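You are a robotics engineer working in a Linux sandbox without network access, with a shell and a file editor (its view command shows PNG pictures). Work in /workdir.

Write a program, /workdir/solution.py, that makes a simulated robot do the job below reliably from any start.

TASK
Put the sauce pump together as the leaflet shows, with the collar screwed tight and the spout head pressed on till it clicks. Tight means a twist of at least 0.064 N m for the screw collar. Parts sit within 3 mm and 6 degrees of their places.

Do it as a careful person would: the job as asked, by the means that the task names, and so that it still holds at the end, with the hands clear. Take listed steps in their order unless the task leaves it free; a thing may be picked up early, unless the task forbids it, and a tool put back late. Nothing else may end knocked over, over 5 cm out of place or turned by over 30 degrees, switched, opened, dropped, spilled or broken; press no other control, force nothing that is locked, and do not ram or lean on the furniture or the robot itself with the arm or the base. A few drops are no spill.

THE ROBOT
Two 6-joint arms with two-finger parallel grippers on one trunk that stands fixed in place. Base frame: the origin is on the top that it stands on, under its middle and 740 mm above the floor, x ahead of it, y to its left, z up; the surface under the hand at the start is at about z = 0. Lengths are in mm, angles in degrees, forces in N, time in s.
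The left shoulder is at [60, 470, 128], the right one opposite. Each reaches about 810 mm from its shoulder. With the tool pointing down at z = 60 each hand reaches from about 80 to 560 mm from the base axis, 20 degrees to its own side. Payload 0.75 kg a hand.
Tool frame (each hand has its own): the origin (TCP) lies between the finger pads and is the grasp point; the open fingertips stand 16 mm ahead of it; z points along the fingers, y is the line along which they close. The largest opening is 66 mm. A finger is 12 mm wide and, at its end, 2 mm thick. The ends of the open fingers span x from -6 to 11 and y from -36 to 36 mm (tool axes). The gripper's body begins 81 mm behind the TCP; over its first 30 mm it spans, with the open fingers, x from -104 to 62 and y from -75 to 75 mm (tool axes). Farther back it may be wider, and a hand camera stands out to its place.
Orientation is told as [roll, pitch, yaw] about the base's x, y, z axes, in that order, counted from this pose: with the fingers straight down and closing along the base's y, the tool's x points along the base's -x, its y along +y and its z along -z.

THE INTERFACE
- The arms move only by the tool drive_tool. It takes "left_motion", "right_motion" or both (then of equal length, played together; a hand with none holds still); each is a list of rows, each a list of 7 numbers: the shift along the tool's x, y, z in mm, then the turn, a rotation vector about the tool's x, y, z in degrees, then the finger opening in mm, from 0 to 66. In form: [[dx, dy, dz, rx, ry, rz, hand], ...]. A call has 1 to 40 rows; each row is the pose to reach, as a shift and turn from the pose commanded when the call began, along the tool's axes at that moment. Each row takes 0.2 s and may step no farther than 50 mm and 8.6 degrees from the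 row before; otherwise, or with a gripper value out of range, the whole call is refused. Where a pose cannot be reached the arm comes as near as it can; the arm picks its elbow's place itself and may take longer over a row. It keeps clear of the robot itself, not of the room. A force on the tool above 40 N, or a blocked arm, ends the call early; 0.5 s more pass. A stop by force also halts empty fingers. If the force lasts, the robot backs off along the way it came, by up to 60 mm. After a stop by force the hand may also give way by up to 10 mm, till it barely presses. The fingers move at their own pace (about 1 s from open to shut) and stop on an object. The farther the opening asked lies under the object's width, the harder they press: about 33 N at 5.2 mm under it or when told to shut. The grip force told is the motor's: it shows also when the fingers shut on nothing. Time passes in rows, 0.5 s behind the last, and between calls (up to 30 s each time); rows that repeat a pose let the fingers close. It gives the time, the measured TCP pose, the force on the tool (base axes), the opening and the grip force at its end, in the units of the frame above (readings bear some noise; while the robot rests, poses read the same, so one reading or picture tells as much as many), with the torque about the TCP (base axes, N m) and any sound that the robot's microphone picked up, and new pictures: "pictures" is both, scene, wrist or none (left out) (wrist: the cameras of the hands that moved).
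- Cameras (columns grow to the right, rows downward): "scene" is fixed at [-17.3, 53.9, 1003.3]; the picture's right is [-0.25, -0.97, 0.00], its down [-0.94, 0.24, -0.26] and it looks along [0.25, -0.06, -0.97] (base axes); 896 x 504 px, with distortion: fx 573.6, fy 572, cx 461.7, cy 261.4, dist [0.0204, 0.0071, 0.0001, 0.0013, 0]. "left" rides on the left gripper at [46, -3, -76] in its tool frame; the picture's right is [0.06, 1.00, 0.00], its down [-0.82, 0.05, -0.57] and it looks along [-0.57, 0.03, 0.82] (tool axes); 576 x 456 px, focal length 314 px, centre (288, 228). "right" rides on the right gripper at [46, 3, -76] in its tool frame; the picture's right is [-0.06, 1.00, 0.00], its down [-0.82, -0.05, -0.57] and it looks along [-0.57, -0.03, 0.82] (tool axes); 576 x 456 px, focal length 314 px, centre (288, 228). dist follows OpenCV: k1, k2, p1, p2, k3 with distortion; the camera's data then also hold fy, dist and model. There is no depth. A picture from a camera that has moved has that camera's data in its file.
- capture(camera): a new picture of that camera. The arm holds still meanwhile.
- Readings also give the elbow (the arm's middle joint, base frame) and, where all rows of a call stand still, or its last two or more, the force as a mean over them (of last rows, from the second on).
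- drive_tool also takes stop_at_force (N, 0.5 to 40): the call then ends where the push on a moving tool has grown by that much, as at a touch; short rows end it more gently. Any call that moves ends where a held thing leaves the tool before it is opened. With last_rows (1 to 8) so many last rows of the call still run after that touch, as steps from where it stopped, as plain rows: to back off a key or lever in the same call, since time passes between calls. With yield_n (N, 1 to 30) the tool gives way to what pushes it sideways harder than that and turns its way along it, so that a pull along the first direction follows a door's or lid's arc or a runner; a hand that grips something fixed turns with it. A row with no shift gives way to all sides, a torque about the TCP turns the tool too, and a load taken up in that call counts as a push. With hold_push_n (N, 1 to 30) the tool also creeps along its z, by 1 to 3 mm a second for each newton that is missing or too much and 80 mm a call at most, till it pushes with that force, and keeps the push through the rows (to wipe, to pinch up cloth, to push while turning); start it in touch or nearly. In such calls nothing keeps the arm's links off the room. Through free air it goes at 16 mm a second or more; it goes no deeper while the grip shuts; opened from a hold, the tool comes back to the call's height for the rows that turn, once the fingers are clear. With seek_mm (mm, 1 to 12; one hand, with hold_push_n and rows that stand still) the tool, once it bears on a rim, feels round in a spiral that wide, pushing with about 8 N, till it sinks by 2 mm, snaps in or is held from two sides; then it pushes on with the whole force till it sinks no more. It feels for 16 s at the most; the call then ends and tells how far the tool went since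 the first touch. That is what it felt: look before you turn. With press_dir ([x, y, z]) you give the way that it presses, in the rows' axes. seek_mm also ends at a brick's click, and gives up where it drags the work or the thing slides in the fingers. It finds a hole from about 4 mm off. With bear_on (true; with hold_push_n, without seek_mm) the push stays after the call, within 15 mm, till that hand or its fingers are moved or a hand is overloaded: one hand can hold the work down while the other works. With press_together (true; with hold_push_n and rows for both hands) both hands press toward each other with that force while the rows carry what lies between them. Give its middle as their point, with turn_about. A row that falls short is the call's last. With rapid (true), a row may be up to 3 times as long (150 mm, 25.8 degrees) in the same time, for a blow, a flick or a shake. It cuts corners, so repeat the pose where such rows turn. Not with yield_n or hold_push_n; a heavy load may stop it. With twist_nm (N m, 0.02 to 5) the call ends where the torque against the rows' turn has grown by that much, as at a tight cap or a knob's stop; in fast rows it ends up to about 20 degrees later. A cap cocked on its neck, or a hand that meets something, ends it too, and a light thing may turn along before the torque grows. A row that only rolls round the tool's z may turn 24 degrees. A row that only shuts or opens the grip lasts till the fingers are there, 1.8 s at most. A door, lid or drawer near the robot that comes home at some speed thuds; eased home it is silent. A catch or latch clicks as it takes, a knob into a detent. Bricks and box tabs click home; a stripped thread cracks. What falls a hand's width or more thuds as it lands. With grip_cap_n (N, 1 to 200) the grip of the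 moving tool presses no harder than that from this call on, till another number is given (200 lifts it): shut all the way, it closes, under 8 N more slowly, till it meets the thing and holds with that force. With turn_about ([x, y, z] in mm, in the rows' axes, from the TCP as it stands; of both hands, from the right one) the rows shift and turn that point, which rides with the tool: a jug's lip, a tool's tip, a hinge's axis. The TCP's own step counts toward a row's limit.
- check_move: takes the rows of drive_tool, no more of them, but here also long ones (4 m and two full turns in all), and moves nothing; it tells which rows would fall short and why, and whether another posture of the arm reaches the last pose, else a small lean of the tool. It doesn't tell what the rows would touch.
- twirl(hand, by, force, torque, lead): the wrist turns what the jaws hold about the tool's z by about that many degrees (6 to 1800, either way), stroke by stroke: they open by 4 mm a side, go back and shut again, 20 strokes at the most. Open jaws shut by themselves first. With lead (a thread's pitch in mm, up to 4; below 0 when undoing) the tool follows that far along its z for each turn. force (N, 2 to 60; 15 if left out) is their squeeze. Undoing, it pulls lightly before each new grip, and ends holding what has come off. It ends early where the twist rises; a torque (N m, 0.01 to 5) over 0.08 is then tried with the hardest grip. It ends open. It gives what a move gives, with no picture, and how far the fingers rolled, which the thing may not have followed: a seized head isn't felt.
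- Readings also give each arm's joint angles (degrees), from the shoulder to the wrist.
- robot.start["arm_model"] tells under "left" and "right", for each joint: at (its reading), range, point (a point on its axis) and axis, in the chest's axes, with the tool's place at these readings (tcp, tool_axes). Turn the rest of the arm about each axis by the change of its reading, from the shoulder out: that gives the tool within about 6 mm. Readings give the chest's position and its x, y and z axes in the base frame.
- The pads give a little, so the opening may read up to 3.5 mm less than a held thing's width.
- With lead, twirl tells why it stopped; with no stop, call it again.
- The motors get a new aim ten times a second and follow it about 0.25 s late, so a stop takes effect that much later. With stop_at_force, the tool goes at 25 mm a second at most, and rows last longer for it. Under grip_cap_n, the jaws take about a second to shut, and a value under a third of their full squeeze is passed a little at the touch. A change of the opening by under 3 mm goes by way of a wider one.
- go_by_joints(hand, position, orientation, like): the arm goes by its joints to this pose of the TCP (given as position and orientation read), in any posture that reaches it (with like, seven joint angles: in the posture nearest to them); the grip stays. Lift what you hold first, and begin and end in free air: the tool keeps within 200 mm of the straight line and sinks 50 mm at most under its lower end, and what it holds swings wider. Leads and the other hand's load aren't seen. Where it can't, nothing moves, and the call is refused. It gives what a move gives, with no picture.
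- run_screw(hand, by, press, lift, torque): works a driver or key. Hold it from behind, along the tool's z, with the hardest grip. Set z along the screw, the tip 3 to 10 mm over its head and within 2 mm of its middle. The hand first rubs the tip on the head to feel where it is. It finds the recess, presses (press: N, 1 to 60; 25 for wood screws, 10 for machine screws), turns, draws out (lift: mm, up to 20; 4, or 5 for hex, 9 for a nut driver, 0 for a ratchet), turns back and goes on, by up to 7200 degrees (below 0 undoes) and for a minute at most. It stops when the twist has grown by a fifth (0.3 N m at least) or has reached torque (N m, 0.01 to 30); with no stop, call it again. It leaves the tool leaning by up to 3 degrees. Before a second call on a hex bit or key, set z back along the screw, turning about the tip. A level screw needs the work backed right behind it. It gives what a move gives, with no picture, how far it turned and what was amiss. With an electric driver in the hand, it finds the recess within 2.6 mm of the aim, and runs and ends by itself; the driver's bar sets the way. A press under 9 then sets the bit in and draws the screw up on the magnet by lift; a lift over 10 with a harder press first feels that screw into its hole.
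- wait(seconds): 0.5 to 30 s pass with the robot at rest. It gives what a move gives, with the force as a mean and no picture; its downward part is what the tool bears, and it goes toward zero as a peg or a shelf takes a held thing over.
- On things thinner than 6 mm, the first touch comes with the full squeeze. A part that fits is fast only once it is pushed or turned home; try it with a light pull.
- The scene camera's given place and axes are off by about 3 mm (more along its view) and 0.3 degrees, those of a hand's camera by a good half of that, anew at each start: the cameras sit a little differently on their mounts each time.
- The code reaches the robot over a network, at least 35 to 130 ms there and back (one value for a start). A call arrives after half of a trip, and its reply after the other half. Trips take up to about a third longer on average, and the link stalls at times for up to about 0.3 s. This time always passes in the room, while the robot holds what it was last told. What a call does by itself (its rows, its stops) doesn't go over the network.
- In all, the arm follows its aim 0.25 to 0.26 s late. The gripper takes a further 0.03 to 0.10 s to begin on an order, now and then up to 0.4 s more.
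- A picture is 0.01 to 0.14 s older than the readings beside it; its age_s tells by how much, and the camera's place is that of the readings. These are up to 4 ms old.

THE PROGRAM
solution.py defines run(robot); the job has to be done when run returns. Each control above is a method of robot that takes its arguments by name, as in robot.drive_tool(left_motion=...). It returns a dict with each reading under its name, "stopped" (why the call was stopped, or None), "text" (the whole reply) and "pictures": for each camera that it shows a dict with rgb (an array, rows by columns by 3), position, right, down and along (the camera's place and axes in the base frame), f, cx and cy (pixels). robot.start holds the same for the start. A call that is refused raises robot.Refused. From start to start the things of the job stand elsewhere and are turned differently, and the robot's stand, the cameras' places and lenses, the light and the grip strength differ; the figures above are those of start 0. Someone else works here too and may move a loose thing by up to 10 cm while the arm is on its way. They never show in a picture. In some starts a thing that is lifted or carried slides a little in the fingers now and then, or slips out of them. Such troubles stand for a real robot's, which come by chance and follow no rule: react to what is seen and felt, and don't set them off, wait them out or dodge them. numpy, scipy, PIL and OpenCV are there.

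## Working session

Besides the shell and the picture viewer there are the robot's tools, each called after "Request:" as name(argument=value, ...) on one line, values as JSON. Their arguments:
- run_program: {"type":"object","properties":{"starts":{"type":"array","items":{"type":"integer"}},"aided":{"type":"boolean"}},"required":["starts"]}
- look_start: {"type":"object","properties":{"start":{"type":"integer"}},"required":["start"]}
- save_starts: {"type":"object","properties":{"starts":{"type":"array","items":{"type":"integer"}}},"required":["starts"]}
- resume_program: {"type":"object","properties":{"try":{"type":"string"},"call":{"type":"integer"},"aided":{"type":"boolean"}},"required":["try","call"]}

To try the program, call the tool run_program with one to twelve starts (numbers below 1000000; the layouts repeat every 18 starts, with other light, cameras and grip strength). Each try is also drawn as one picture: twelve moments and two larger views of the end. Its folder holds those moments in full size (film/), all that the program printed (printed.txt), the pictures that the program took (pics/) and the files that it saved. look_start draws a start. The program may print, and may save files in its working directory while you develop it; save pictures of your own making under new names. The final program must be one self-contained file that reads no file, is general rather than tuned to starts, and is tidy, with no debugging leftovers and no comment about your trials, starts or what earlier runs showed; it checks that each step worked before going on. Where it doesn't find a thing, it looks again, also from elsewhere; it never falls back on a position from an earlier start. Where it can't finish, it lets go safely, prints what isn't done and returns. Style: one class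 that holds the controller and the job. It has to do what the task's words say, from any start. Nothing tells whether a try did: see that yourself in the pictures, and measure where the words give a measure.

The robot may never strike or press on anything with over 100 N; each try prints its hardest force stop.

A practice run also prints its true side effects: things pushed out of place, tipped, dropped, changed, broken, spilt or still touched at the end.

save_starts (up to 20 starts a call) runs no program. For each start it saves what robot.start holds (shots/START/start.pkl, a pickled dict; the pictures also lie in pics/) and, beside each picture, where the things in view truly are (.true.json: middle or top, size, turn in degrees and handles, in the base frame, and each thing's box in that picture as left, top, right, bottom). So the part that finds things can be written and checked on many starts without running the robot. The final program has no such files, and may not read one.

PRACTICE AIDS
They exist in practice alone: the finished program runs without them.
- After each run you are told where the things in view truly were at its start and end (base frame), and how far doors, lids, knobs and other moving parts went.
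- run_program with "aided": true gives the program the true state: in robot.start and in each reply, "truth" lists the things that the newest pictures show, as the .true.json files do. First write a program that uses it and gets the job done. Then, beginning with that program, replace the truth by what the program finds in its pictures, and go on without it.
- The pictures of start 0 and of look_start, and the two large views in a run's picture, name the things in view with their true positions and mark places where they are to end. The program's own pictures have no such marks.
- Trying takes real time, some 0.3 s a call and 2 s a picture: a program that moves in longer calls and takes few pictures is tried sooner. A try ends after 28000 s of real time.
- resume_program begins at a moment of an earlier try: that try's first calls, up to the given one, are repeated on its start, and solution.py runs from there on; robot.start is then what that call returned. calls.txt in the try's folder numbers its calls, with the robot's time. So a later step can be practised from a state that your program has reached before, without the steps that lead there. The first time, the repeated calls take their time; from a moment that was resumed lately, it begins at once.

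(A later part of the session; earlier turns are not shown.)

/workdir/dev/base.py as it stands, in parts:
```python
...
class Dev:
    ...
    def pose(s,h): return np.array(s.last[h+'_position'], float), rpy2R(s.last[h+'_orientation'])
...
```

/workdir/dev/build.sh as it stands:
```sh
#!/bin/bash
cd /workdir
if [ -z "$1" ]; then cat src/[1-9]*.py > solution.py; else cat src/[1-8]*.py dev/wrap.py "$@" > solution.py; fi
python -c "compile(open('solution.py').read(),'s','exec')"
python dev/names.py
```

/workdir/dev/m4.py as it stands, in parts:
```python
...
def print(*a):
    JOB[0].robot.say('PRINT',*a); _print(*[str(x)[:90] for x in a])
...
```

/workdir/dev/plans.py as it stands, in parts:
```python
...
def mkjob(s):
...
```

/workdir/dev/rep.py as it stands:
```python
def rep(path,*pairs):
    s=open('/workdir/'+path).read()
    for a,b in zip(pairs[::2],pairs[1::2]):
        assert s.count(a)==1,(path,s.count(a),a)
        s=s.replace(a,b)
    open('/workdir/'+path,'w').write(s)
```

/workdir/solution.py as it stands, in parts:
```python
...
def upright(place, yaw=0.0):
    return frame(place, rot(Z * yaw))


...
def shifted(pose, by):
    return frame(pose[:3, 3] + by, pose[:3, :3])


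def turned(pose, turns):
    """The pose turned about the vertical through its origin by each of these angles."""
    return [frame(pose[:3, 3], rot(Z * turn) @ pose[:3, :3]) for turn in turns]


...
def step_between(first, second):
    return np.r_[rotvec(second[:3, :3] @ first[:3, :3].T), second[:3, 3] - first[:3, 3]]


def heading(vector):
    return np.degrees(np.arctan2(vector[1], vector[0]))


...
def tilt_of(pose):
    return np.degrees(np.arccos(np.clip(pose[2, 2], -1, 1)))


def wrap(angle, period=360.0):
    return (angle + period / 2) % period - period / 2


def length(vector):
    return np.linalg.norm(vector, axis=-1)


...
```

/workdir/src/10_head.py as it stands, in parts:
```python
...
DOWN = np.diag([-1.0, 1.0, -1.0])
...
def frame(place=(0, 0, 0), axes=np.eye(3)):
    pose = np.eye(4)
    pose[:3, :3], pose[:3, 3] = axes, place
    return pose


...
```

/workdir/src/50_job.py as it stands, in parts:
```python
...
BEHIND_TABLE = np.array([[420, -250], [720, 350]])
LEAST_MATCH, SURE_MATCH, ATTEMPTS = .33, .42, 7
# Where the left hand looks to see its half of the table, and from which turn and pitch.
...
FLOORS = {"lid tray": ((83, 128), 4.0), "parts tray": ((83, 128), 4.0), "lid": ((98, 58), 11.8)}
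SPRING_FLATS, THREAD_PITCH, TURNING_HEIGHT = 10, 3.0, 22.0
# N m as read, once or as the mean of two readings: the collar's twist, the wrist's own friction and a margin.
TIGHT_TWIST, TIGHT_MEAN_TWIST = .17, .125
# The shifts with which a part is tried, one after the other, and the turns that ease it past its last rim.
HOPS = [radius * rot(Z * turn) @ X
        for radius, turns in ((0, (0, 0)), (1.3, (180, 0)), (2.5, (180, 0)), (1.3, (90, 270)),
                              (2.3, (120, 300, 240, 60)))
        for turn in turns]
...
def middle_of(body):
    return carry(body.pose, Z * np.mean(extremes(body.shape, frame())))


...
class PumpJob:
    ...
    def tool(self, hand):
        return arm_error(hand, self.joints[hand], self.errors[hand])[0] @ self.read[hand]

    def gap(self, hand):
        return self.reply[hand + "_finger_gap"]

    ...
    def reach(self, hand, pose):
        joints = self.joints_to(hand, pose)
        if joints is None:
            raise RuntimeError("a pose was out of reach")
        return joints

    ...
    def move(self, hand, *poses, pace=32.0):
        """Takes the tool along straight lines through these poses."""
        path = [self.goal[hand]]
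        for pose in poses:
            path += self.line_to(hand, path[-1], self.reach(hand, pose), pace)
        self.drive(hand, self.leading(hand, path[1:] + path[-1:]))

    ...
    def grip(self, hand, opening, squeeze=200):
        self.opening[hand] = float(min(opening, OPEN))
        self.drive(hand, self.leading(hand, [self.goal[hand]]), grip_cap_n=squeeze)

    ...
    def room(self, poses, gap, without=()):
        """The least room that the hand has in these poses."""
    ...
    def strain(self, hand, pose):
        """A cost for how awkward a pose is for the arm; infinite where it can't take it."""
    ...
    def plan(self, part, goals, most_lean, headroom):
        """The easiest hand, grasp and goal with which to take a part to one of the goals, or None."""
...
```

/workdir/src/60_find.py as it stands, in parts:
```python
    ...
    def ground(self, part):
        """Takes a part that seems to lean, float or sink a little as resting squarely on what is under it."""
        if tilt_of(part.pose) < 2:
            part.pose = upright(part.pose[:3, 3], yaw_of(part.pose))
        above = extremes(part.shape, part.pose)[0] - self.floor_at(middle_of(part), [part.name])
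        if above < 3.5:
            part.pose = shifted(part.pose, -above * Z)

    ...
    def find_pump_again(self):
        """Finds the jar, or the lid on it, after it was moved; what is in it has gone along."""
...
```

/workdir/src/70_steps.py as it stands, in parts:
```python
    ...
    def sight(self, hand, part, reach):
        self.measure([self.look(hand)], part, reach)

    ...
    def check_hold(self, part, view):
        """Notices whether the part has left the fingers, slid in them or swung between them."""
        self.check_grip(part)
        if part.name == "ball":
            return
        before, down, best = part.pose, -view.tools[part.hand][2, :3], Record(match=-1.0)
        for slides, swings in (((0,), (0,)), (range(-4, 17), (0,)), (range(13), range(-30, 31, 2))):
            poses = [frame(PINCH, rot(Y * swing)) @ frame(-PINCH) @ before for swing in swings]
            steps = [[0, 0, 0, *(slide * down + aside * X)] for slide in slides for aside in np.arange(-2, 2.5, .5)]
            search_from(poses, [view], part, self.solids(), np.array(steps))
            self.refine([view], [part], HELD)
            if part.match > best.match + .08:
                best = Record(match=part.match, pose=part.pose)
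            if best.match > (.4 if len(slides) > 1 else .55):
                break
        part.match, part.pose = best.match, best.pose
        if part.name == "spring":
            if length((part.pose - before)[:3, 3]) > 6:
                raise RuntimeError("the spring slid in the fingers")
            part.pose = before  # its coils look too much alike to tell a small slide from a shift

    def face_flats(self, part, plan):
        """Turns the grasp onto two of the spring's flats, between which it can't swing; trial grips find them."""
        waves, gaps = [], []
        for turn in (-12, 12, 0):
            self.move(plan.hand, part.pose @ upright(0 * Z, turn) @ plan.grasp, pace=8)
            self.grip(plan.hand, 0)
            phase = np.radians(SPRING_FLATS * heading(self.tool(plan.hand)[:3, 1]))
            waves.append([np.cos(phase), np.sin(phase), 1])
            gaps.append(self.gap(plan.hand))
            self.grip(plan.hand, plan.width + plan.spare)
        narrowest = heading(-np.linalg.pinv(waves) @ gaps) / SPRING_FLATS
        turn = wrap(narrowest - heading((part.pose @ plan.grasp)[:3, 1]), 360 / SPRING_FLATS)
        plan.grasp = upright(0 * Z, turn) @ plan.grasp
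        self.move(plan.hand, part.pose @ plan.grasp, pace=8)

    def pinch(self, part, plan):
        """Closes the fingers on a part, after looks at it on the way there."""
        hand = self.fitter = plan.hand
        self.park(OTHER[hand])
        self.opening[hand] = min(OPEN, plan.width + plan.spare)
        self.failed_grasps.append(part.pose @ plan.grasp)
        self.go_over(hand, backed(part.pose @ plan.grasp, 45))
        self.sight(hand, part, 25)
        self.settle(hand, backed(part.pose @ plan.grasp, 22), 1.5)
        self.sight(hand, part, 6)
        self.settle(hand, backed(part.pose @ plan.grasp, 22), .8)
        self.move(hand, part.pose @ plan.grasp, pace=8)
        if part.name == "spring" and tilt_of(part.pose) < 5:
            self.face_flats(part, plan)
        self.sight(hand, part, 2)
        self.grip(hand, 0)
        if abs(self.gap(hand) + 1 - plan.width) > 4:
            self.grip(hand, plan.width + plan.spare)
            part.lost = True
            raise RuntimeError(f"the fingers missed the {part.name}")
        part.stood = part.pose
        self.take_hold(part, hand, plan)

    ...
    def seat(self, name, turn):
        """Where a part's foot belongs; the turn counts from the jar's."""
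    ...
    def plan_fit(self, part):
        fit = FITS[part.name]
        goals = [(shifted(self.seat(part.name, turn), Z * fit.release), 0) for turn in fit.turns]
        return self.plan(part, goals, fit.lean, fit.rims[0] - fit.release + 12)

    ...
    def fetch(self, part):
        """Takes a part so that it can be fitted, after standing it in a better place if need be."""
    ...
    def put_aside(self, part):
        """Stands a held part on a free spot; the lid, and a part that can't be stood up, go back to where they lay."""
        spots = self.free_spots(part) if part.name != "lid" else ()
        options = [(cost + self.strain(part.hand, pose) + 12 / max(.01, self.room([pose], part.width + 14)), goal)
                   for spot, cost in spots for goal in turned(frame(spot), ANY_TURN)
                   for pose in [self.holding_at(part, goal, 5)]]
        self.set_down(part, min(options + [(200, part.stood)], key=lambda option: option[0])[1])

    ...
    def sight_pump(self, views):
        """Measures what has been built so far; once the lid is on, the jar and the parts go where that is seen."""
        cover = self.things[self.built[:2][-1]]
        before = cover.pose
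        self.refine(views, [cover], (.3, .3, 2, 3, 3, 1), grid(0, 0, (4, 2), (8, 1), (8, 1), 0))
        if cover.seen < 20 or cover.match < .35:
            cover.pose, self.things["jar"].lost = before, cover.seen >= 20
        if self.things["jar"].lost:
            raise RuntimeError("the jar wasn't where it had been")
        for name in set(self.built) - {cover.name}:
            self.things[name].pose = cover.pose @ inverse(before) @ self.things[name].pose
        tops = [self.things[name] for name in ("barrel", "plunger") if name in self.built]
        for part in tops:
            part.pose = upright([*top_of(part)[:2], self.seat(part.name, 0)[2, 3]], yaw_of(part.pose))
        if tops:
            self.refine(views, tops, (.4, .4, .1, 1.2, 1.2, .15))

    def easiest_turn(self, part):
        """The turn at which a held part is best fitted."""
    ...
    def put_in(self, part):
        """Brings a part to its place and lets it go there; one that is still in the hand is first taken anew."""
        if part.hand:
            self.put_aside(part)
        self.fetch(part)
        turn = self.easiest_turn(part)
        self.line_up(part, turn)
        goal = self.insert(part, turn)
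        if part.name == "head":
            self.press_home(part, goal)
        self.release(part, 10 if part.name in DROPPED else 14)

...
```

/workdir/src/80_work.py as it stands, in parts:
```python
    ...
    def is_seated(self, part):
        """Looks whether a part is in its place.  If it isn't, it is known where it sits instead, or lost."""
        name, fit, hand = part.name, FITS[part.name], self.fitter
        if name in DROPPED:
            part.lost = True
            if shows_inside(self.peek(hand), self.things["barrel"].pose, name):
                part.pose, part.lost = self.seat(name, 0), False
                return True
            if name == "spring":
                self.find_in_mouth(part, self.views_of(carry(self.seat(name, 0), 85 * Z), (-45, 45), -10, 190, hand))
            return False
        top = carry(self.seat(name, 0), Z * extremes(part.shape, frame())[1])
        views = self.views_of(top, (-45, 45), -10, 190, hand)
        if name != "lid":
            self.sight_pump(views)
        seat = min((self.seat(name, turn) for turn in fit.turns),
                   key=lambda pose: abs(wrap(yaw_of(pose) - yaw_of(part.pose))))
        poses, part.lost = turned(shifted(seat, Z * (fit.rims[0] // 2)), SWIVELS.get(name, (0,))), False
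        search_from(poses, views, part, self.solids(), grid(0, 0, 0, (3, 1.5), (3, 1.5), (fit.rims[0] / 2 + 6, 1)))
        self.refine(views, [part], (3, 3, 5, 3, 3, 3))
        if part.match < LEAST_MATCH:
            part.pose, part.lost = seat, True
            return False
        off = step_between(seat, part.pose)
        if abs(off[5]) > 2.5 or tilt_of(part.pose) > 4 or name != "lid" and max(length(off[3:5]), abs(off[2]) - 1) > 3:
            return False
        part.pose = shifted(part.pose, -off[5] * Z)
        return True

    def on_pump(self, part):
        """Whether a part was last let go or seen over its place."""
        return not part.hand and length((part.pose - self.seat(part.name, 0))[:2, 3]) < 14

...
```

```bash
cd /workdir; cp -r src old/src_i; cat > /tmp/e1.py <<'E'
exec(open('/workdir/dev/rep.py').read())
rep('src/70_steps.py',
'''        if cover.seen < 20 or cover.match < .35:
            cover.pose, self.things["jar"].lost = before, cover.seen >= 20
        if self.things["jar"].lost:
''','''        # Little of the open jar shows past the lid, so a large shift of it isn't taken from these pictures.
        shift = length((cover.pose - before)[:3, 3]) * (cover.name == "jar")
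        if cover.seen < 20 or cover.match < .35 or shift > 2.6:
            cover.pose, self.things["jar"].lost = before, cover.seen >= 20 and (cover.match < .35 or shift > 7.5)
        if self.things["jar"].lost:
''',
'''            if length((part.pose - before)[:3, 3]) > 6:
                raise RuntimeError("the spring slid in the fingers")
''','''            slide = (part.pose - before)[:3, 3]
            if slide @ down > 7 or length(np.cross(slide, down)) > 6:
                raise RuntimeError("the spring slid in the fingers")
''',
'''        """Turns the grasp onto two of the spring's flats, between which it can't swing; trial grips find them."""
        waves, gaps = [], []
        for turn in (-12, 12, 0):
            self.move(plan.hand, part.pose @ upright(0 * Z, turn) @ plan.grasp, pace=8)
            self.grip(plan.hand, 0)
            phase = np.radians(SPRING_FLATS * heading(self.tool(plan.hand)[:3, 1]))
            waves.append([np.cos(phase), np.sin(phase), 1])
            gaps.append(self.gap(plan.hand))
            self.grip(plan.hand, plan.width + plan.spare)
        narrowest = heading(-np.linalg.pinv(waves) @ gaps) / SPRING_FLATS
        turn = wrap(narrowest - heading((part.pose @ plan.grasp)[:3, 1]), 360 / SPRING_FLATS)
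        plan.grasp = upright(0 * Z, turn) @ plan.grasp
        self.move(plan.hand, part.pose @ plan.grasp, pace=8)
''','''        """Turns the grasp onto two of the spring's flats, between which it can't swing.

        Trial grips find the flats, and as they come from two sides, they also centre the spring under the hand.
        """
        hand, waves, gaps, last = plan.hand, [], [], 0

        def swing(start, end):
            return [pose @ plan.grasp for pose in turned(part.pose, np.linspace(start, end, 5)[1:])]

        across = next((turn for turn in (84, -84, 48, -48) if self.room(swing(0, turn), self.gap(hand), ["spring"]) > 2
                       and all(self.strain(hand, pose) < 8 for pose in swing(0, turn))), 12)
        for turn in (across, -12 * np.sign(across), 0):
            self.move(hand, *swing(last, turn), pace=8)
            self.grip(hand, 0)
            jaws, last = self.tool(hand), turn
            part.pose = shifted(part.pose, jaws[:3, 1] * [1, 1, 0] * (jaws[:3, 1] @ (jaws[:3, 3] - middle_of(part))))
            phase = np.radians(SPRING_FLATS * heading(jaws[:3, 1]))
            waves.append([np.cos(phase), np.sin(phase), 1])
            gaps.append(self.gap(hand))
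            self.grip(hand, plan.width + plan.spare)
        narrowest = heading(-np.linalg.pinv(waves) @ gaps) / SPRING_FLATS
        turn = wrap(narrowest - heading((part.pose @ plan.grasp)[:3, 1]), 360 / SPRING_FLATS)
        plan.grasp = upright(0 * Z, turn) @ plan.grasp
        self.move(hand, part.pose @ plan.grasp, pace=8)
''',
'''            self.face_flats(part, plan)
        self.sight(hand, part, 2)
''','''            self.face_flats(part, plan)
        else:
            self.sight(hand, part, 2)
''',
'''        if part.hand:
            self.put_aside(part)
        self.fetch(part)
        turn = self.easiest_turn(part)
''','''        tried = part.hand or self.on_pump(part)
        if part.hand:
            self.put_aside(part)
        self.fetch(part)
        if tried and part.name == "lid":
            self.find_pump_again()
        turn = self.easiest_turn(part)
''')
rep('src/60_find.py','''        if above < 3.5:
''','''        if -10 < above < 3.5:
''')
rep('src/80_work.py','''        off = step_between(seat, part.pose)
        if abs(off[5]) > 2.5 or tilt_of(part.pose) > 4 or name != "lid" and max(length(off[3:5]), abs(off[2]) - 1) > 3:
            return False
''','''        off = step_between(seat, part.pose)
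        askew = tilt_of(part.pose) > 1.5 if name == "lid" else max(length(off[3:5]) + 1, abs(off[2])) > 4
        if askew or abs(off[5]) > 2.5 or tilt_of(part.pose) > 4:
            return False
''')
rep('src/50_job.py','LEAST_MATCH, SURE_MATCH, ATTEMPTS = .33, .42, 7','LEAST_MATCH, SURE_MATCH, ATTEMPTS = .33, .42, 9',
'''                              (2.3, (120, 300, 240, 60)))''','''                              (3.8, (180, 0)), (2.3, (120, 300, 240, 60)))''')
E
python /tmp/e1.py; bash dev/build.sh; awk 'length>120' solution.py; grep -h "is_seated lid" runs/0[23]*/dev.txt | grep -o "tilt[0-9.]* " | head -100 | sort | uniq -c
```

```text
      2 tilt0.0 
     17 tilt0.1 
     21 tilt0.2 
      6 tilt0.3 
      1 tilt0.4 
      3 tilt0.5 
```

```bash
cd /workdir; cat dev/plans.py; cat dev/wrap.py | head -70
```

```text
import sys,os
os.environ['OMP_NUM_THREADS']='1'
exec(open('/workdir/dev/lib.py').read())
exec(''.join(open(f).read() for f in sorted(glob.glob('/workdir/src/[5-8]*.py'))))
ELBOW_OVERHANG=float(sys.argv[1])
def mkjob(s):
    job=PumpJob(Record(start=pickle.load(open(f'/workdir/shots/{s}/start.pkl','rb'))))
    for n,t in shot_truth(s).items():
        if n in SHAPES and n!='leaflet':
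            p=true_pose(t)
            if t['tilt']>170: p=frame([*p[:2,3],34],rot(Z*yaw_of(p))@rot(X*180))
            if n=='ball': p[2,3]=t['centre'][2]-8
            job.things[n]=body_of(n,p)
    return job
def one(s):
    job=mkjob(s); out=[]
    def take(p,pl):
        out.append(f'{p.name[:3]}:{pl.hand[0]}{pl.cost:.0f}'); job.fitter=pl.hand; p.stood=p.pose; p.pose,p.hand,p.width=inverse(pl.grasp),pl.hand,pl.width
    def set_down(p,g): p.pose,p.hand=g,None; out.append('>')
    def hand_over(p,m):
        out.append(f'[meet {m.cost:.0f} {m.meeting[:3,3]} {job.joints_to(p.hand,m.meeting@inverse(p.pose)).round()} {job.joints_to(OTHER[p.hand],m.meeting@m.grasp).round()}]'); p.pose,p.hand,p.width=inverse(m.grasp),OTHER[p.hand],m.width
    job.take,job.set_down,job.sight_square,job.hand_over=take,set_down,lambda b:0,hand_over
    for n in FITS:
        p=job.things[n]
        try:
            job.fetch(p); t=job.easiest_turn(p)
        except RuntimeError as e: out.append(f'!!{n} {e}'); t=FITS[n].turns[0]
        p.pose,p.hand=job.seat(n,t),None; job.built.append(n)
        if n=='collar':
            ax=pointing(heading(p.pose[:3,3]-SHOULDER[job.fitter]))
            if any(job.joints_to(job.fitter,frame(p.pose[:3,3]+h*Z,ax)) is None for h in (22,55,84)): out.append('!!screw')
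    return f'{s} '+' '.join(out)
if __name__=='__main__':
    from multiprocessing import Pool
    for r in Pool(os.cpu_count()).map(one,[int(x) for x in sys.argv[2:]] or range(18)): print(r)
# ---------------------------------------------------------------- DEV
import pickle, time, os, sys, traceback, glob
np.set_printoptions(precision=2, suppress=True, linewidth=200)
TN={'sauce jar':'jar','pump lid':'lid','pump barrel':'barrel','valve ball':'ball','pump spring':'spring','plunger':'plunger','screw collar':'collar','spout head':'head','green parts tray':'parts tray','green lid tray':'lid tray'}
def true_pose(t):
    n=TN[t['name']]; p=np.array([*t['centre'][:2],t['foot_top_z'][0]]); yaw=t['yaw']
    if n=='head':
        yaw-=90; p[:2]-=27.5*np.array([np.cos(np.radians(yaw)),np.sin(np.radians(yaw))])
    return upright(p,yaw)
class Spy:
    def __init__(s,robot):
        s.r=robot; s.n=0; s.truth={}; s.Refused=robot.Refused; s.start=robot.start; s.f=open('log.pkl','wb'); s.t=open('dev.txt','w'); s.put('start',{},robot.start)
    def put(s,name,kw,r):
        e={k:v for k,v in r.items() if k!='pictures'}; e['call']=name; e['kw']=kw; e['n']=s.n
        e['pictures']={c:{**{k:v for k,v in p.items() if k!='rgb'},'png':cv2.imencode('.png',np.asarray(p['rgb'])[:,:,::-1])[1].tobytes()} for c,p in (r.get('pictures') or {}).items()}
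        for t in r.get('truth') or []: s.truth[TN.get(t['name'],t['name'])]=t
        pickle.dump(e,s.f); s.f.flush()
        extra=[l for l in r.get('text','').split('\n') if not l.startswith(('left','right','time_s','chest','hardest press','stops so far','taken')) and l.strip()]
        if extra and name!='start': s.say('  >>',name,' | '.join(extra)[:400])
    def say(s,*a): s.t.write(" ".join(map(str,(s.n,*a)))+"\n"); s.t.flush()
    def __getattr__(s,name):
        f=getattr(s.r,name)
        def call(**kw):
            r=f(**kw); s.n+=1; s.put(name,kw,r); return r
        return call
def dots(im,uv,col=(255,0,255),sc=1,org=(0,0),r=8):
    for u,v in uv:
        if abs(u)<3000 and abs(v)<3000: cv2.circle(im,(int(round(((u-org[0]+.5)*sc-.5)*8)),int(round(((v-org[1]+.5)*sc-.5)*8))),r,col,-1,cv2.LINE_AA,3)
def snap(job,v,bodies,tag,others=None):
    im=cv2.resize(v.rgb,None,fx=2,fy=2,interpolation=cv2.INTER_CUBIC)
    for b,col in zip(bodies,[(255,0,255),(0,255,255)]*9):
        rows,pl,n=seen_edges(v,b,job.solids() if others is None else others); dots(im,pl[in_sight(v,pl)&(rows[:,9]>0)],col,2)
    os.makedirs('ov',exist_ok=True); cv2.imwrite(f'ov/{job.robot.n:04d}_{tag}.jpg',im[:,:,::-1],[1,88])
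def checkpoint(job,tag):
    pickle.dump(({k:v for k,v in job.__dict__.items() if k!='robot'},job.robot.truth),open(f'ck_{tag}.pkl','wb')); job.robot.say('CHECKPOINT',tag)
def restore(job,path):
    d,t=pickle.load(open(path,'rb')); job.__dict__.update(d); job.robot.truth={**t,**job.robot.truth}; job.note(job.robot.start)
    for b in job.things.values(): b.shape=SHAPES[b.name]
```

```bash
cd /workdir; export OMP_NUM_THREADS=1; cat > /tmp/t2.py <<'E'
import sys; sys.argv=['x','50']
exec(open('/workdir/dev/plans.py').read().split("def one")[0])
np.set_printoptions(precision=1,suppress=True)
for s in range(18):
    job=mkjob(s)
    for n in ('lid','barrel','ball'):
        job.things[n].pose=job.seat(n,0); job.built.append(n)
    p=job.things['spring']; pl=job.plan_fit(p)
    if pl is None: print(s,'none'); continue
    st={'pose':None,'true':p.pose[:3,3]+[3,2,0]}; log=[]
    def move(h,*poses,pace=0):
        for q in poses: job.reach(h,q)
        st['pose']=poses[-1]
    def grip(h,o):
        st['gap']=o if o else 23.6
        if not o:
            j=st['pose']; st['true']=st['true']+j[:3,1]*(j[:3,1]@(j[:3,3]-st['true'])); log.append(round(wrap(heading(j[:3,1])-heading((p.pose@pl.grasp)[:3,1]))))
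    st['gap']=pl.width+pl.spare
    job.move,job.grip,job.tool,job.gap=move,grip,lambda h:st['pose'],lambda h:st['gap']
    job.face_flats(p,pl)
    print(s,pl.hand,'%.1f'%pl.cost,pl.spare,'tilt %.0f'%tilt_of(pl.grasp@frame(axes=DOWN)),log,st['true']-p.pose[:3,3])
E
python /tmp/t2.py
```

```text
0 left 2.4 22 tilt 12 [-48, 12, 0] [-0.7  1.3  0. ]
1 right 6.8 22 tilt 12 [84, -12, 0] [0.  0.2 0. ]
2 right 4.7 22 tilt 12 [84, -12, 0] [-0. -0.  0.]
3 left 2.4 22 tilt 12 [-84, 12, 0] [ 0.1 -0.3  0. ]
4 left 1.7 22 tilt 0 [12, -12, 0] [-0.1  0.8  0. ]
5 none
6 left 0.5 22 tilt 0 [84, -12, 0] [-0.3  0.2  0. ]
7 none
8 left 0.8 22 tilt 0 [12, -12, 0] [-0.1  0.5  0. ]
9 right 2.2 22 tilt 12 [84, -12, 0] [-0.   0.3  0. ]
10 none
11 right 5.5 22 tilt 12 [48, -12, 0] [ 1.5 -0.8  0. ]
12 right 7.1 22 tilt 12 [48, -12, 0] [-0.  -0.4  0. ]
13 left 4.8 22 tilt 12 [12, -12, 0] [0.1 1.4 0. ]
14 none
15 left 2.4 22 tilt 12 [48, -12, 0] [ 0.2 -0.8  0. ]
16 left 2.3 22 tilt 12 [48, -12, 0] [ 1.7 -0.6  0. ]
17 left 3.4 22 tilt 12 [12, -12, 0] [-0.1  0.8  0. ]
```

```bash
cd /workdir; export OMP_NUM_THREADS=1; cat > /tmp/t3.py <<'E'
import sys; sys.argv=['x','50']
exec(open('/workdir/dev/plans.py').read().split("def one")[0])
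np.set_printoptions(precision=0,suppress=True,linewidth=200)
for s in range(18):
    job=mkjob(s)
    for n in ('lid','barrel','ball'):
        job.things[n].pose=job.seat(n,0); job.built.append(n)
    p=job.things['spring']; pl=job.plan_fit(p)
    if pl is None: continue
    P=[q@pl.grasp for q in turned(p.pose,range(-84,85,12))]
    print(s,'room',np.array([min(9,job.room([q],46.6,['spring'])) for q in P]),'strain',np.array([min(99,job.strain(pl.hand,q)) for q in P]))
E
python /tmp/t3.py
```

```text
0 room [9 9 9 9 9 9 9 9 9 9 9 9 9 9 9] strain [99. 99.  2.  1.  1.  0.  0.  0.  0.  1.  1. 99. 99. 99. 99.]
1 room [9 9 9 9 9 9 9 9 9 9 9 9 9 9 9] strain [0. 0. 0. 0. 0. 0. 0. 0. 0. 0. 0. 1. 1. 1. 2.]
2 room [9 9 9 9 9 9 9 9 9 9 9 9 9 9 9] strain [1. 0. 0. 0. 0. 0. 0. 0. 0. 0. 0. 0. 0. 0. 1.]
3 room [ 9.  9.  9.  9.  7.  9.  9.  9.  9.  3. -2.  1.  9.  9.  9.] strain [1. 0. 0. 0. 0. 0. 0. 0. 0. 0. 0. 0. 0. 0. 0.]
4 room [ -8. -20. -28. -23. -12.  -4.   0.   7.   1.  -7. -11.  -6.   3.   7.   0.] strain [0. 0. 0. 0. 0. 0. 0. 0. 0. 0. 0. 0. 0. 0. 0.]
6 room [9 9 9 9 9 9 9 9 9 9 9 9 9 9 9] strain [0. 0. 0. 0. 0. 0. 0. 0. 0. 0. 0. 1. 1. 2. 2.]
8 room [ -1. -10. -20. -19.  -8.   3.   8.   9.   9.   3.  -2.  -0.   7.   9.   9.] strain [0. 0. 0. 0. 0. 0. 0. 0. 0. 0. 0. 0. 0. 0. 1.]
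9 room [9. 9. 9. 9. 9. 9. 9. 9. 9. 9. 9. 9. 9. 9. 9.] strain [0. 0. 0. 0. 0. 0. 0. 0. 0. 0. 0. 1. 1. 1. 2.]
11 room [9 9 9 9 9 9 9 9 9 9 9 9 9 9 9] strain [99. 99. 99. 99.  4.  3.  3.  2.  2.  1.  1.  1. 99. 99. 99.]
12 room [-11.  -6. -11.  -8.  -1.   8.   9.   9.   9.   9.   9.   9.   9.   6.  -2.] strain [0. 0. 0. 0. 0. 0. 0. 0. 0. 0. 0. 1. 1. 1. 2.]
13 room [ 0. -6. -7. -6. -7. -7. -2.  6.  1. -5. -5. -5. -0.  4. -4.] strain [99.  3.  1.  1.  0.  0.  0.  0.  0.  0.  0.  0.  0.  0.  0.]
15 room [9 9 9 9 9 9 9 9 9 9 9 9 9 9 9] strain [99. 99. 99.  1.  0.  0.  0.  0.  0.  0.  0.  0.  1.  2. 99.]
16 room [-15. -14. -10.  -6.  -2.   3.   9.   9.   9.   9.   9.   9.   3.  -2.  -6.] strain [0. 0. 0. 0. 0. 0. 0. 0. 0. 0. 0. 0. 0. 0. 1.]
17 room [-14. -17. -10. -16. -18. -11.  -1.   6.  -0.  -2.   0.   6.  -2. -12. -18.] strain [99.  2.  1.  0.  0.  0.  0.  0.  0.  0.  0.  0.  0.  1.  2.]
```

```bash
cd /workdir; export OMP_NUM_THREADS=1; sed -i 's/job.room(\[q\],46.6/job.room([q],36.6/; s/,.strain.,np.array.*$/,[(n,(b.pose[:2,3]-p.pose[:2,3]).round()) for n,b in job.things.items() if b is not p and n in SMALL and length(b.pose[:2,3]-p.pose[:2,3])<90])/' /tmp/t3.py; python /tmp/t3.py
```

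```text
0 room [9 9 9 9 9 9 9 9 9 9 9 9 9 9 9] []
1 room [9 9 9 9 9 9 9 9 9 9 9 9 9 9 9] []
2 room [9 9 9 9 9 9 9 9 9 9 9 9 9 9 9] []
3 room [ 9.  9.  9.  9.  7.  9.  9.  9.  9.  3. -2.  1.  9.  9.  9.] []
4 room [ -8. -20. -28. -23. -12.  -1.   3.   8.   1.  -7. -11.  -6.   3.   8.   2.] []
6 room [9 9 9 9 9 9 9 9 9 9 9 9 9 9 9] []
8 room [  1. -10. -20. -19.  -8.   4.   9.   9.   9.   3.  -2.  -0.   7.   9.   9.] []
9 room [9. 9. 9. 9. 9. 9. 9. 9. 9. 9. 9. 9. 9. 9. 9.] []
11 room [9 9 9 9 9 9 9 9 9 9 9 9 9 9 9] []
12 room [-7. -3. -6. -4.  1.  8.  9.  9.  9.  9.  9.  9.  9.  7. -0.] [('plunger', array([-21.,  52.]))]
13 room [ 2. -2. -2. -2. -3. -5. -1.  6.  1. -5. -5. -5. -0.  3. -4.] []
15 room [9 9 9 9 9 9 9 9 9 9 9 9 9 9 9] []
16 room [-13. -10.  -6.  -3.   1.   6.   9.   9.   9.   9.   9.   9.   6.   1.  -3.] []
17 room [-11. -12.  -7. -12. -18. -13.  -4.   5.  -0.  -2.   0.   5.  -4. -13. -18.] [('plunger', array([-26.,  42.]))]
```

```bash
cd /workdir; export OMP_NUM_THREADS=1; cat > /tmp/e2.py <<'E'
exec(open('/workdir/dev/rep.py').read())
rep('src/70_steps.py',
'''            return [pose @ plan.grasp for pose in turned(part.pose, np.linspace(start, end, 5)[1:])]

        across = next((turn for turn in (84, -84, 48, -48) if self.room(swing(0, turn), self.gap(hand), ["spring"]) > 2
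                       and all(self.strain(hand, pose) < 8 for pose in swing(0, turn))), 12)
        for turn in (across, -12 * np.sign(across), 0):
''','''            return [pose @ plan.grasp for pose in turned(part.pose, np.linspace(start, end, 7)[1:])]

        def free(way):
            return self.room(way, self.gap(hand), ["spring"]) > 2 and max(self.strain(hand, one) for one in way) < 8

        turns = next((pair for pair in TRIAL_TURNS if free(swing(0, pair[0]) + swing(0, pair[1]))), (12, -12))
        for turn in (*turns, 0):
''')
rep('src/50_job.py','''SPRING_FLATS, THREAD_PITCH, TURNING_HEIGHT = 10, 3.0, 22.0
''','''SPRING_FLATS, THREAD_PITCH, TURNING_HEIGHT = 10, 3.0, 22.0
# Pairs of turns for trial grips on the spring: well apart, and a third of a flat to either side of the grasp's own.
TRIAL_TURNS = ((48, -48), (60, -24), (-60, 24), (84, -12), (-84, 12), (48, -12), (-48, 12), (24, -24))
''')
E
python /tmp/e2.py; bash dev/build.sh; awk 'length>120' solution.py; python /tmp/t2.py
```

```text
0 left 2.4 22 tilt 12 [-60, 24, 0] [-0.1  0.3  0. ]
1 right 6.8 22 tilt 12 [48, -48, 0] [0. 0. 0.]
2 right 4.7 22 tilt 12 [48, -48, 0] [-0.1 -0.1  0. ]
3 left 2.4 22 tilt 12 [-60, 24, 0] [-0.1  0.3  0. ]
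4 left 1.7 22 tilt 0 [12, -12, 0] [-0.1  0.8  0. ]
5 none
6 left 0.5 22 tilt 0 [48, -48, 0] [-0.2  0.1  0. ]
7 none
8 left 0.8 22 tilt 0 [24, -24, 0] [ 0.  -0.1  0. ]
9 right 2.2 22 tilt 12 [48, -48, 0] [-0.   0.1  0. ]
10 none
11 right 5.5 22 tilt 12 [48, -12, 0] [ 1.5 -0.8  0. ]
12 right 7.1 22 tilt 12 [60, -24, 0] [-0.  -0.1  0. ]
13 left 4.8 22 tilt 12 [12, -12, 0] [0.1 1.4 0. ]
14 none
15 left 2.4 22 tilt 12 [48, -48, 0] [-0.   0.1  0. ]
16 left 2.3 22 tilt 12 [60, -24, 0] [ 0.3 -0.1  0. ]
17 left 3.4 22 tilt 12 [12, -12, 0] [-0.1  0.8  0. ]
```

```bash
cd /workdir; cp solution.py old/solution_033.py
```

```text
(no output)
```

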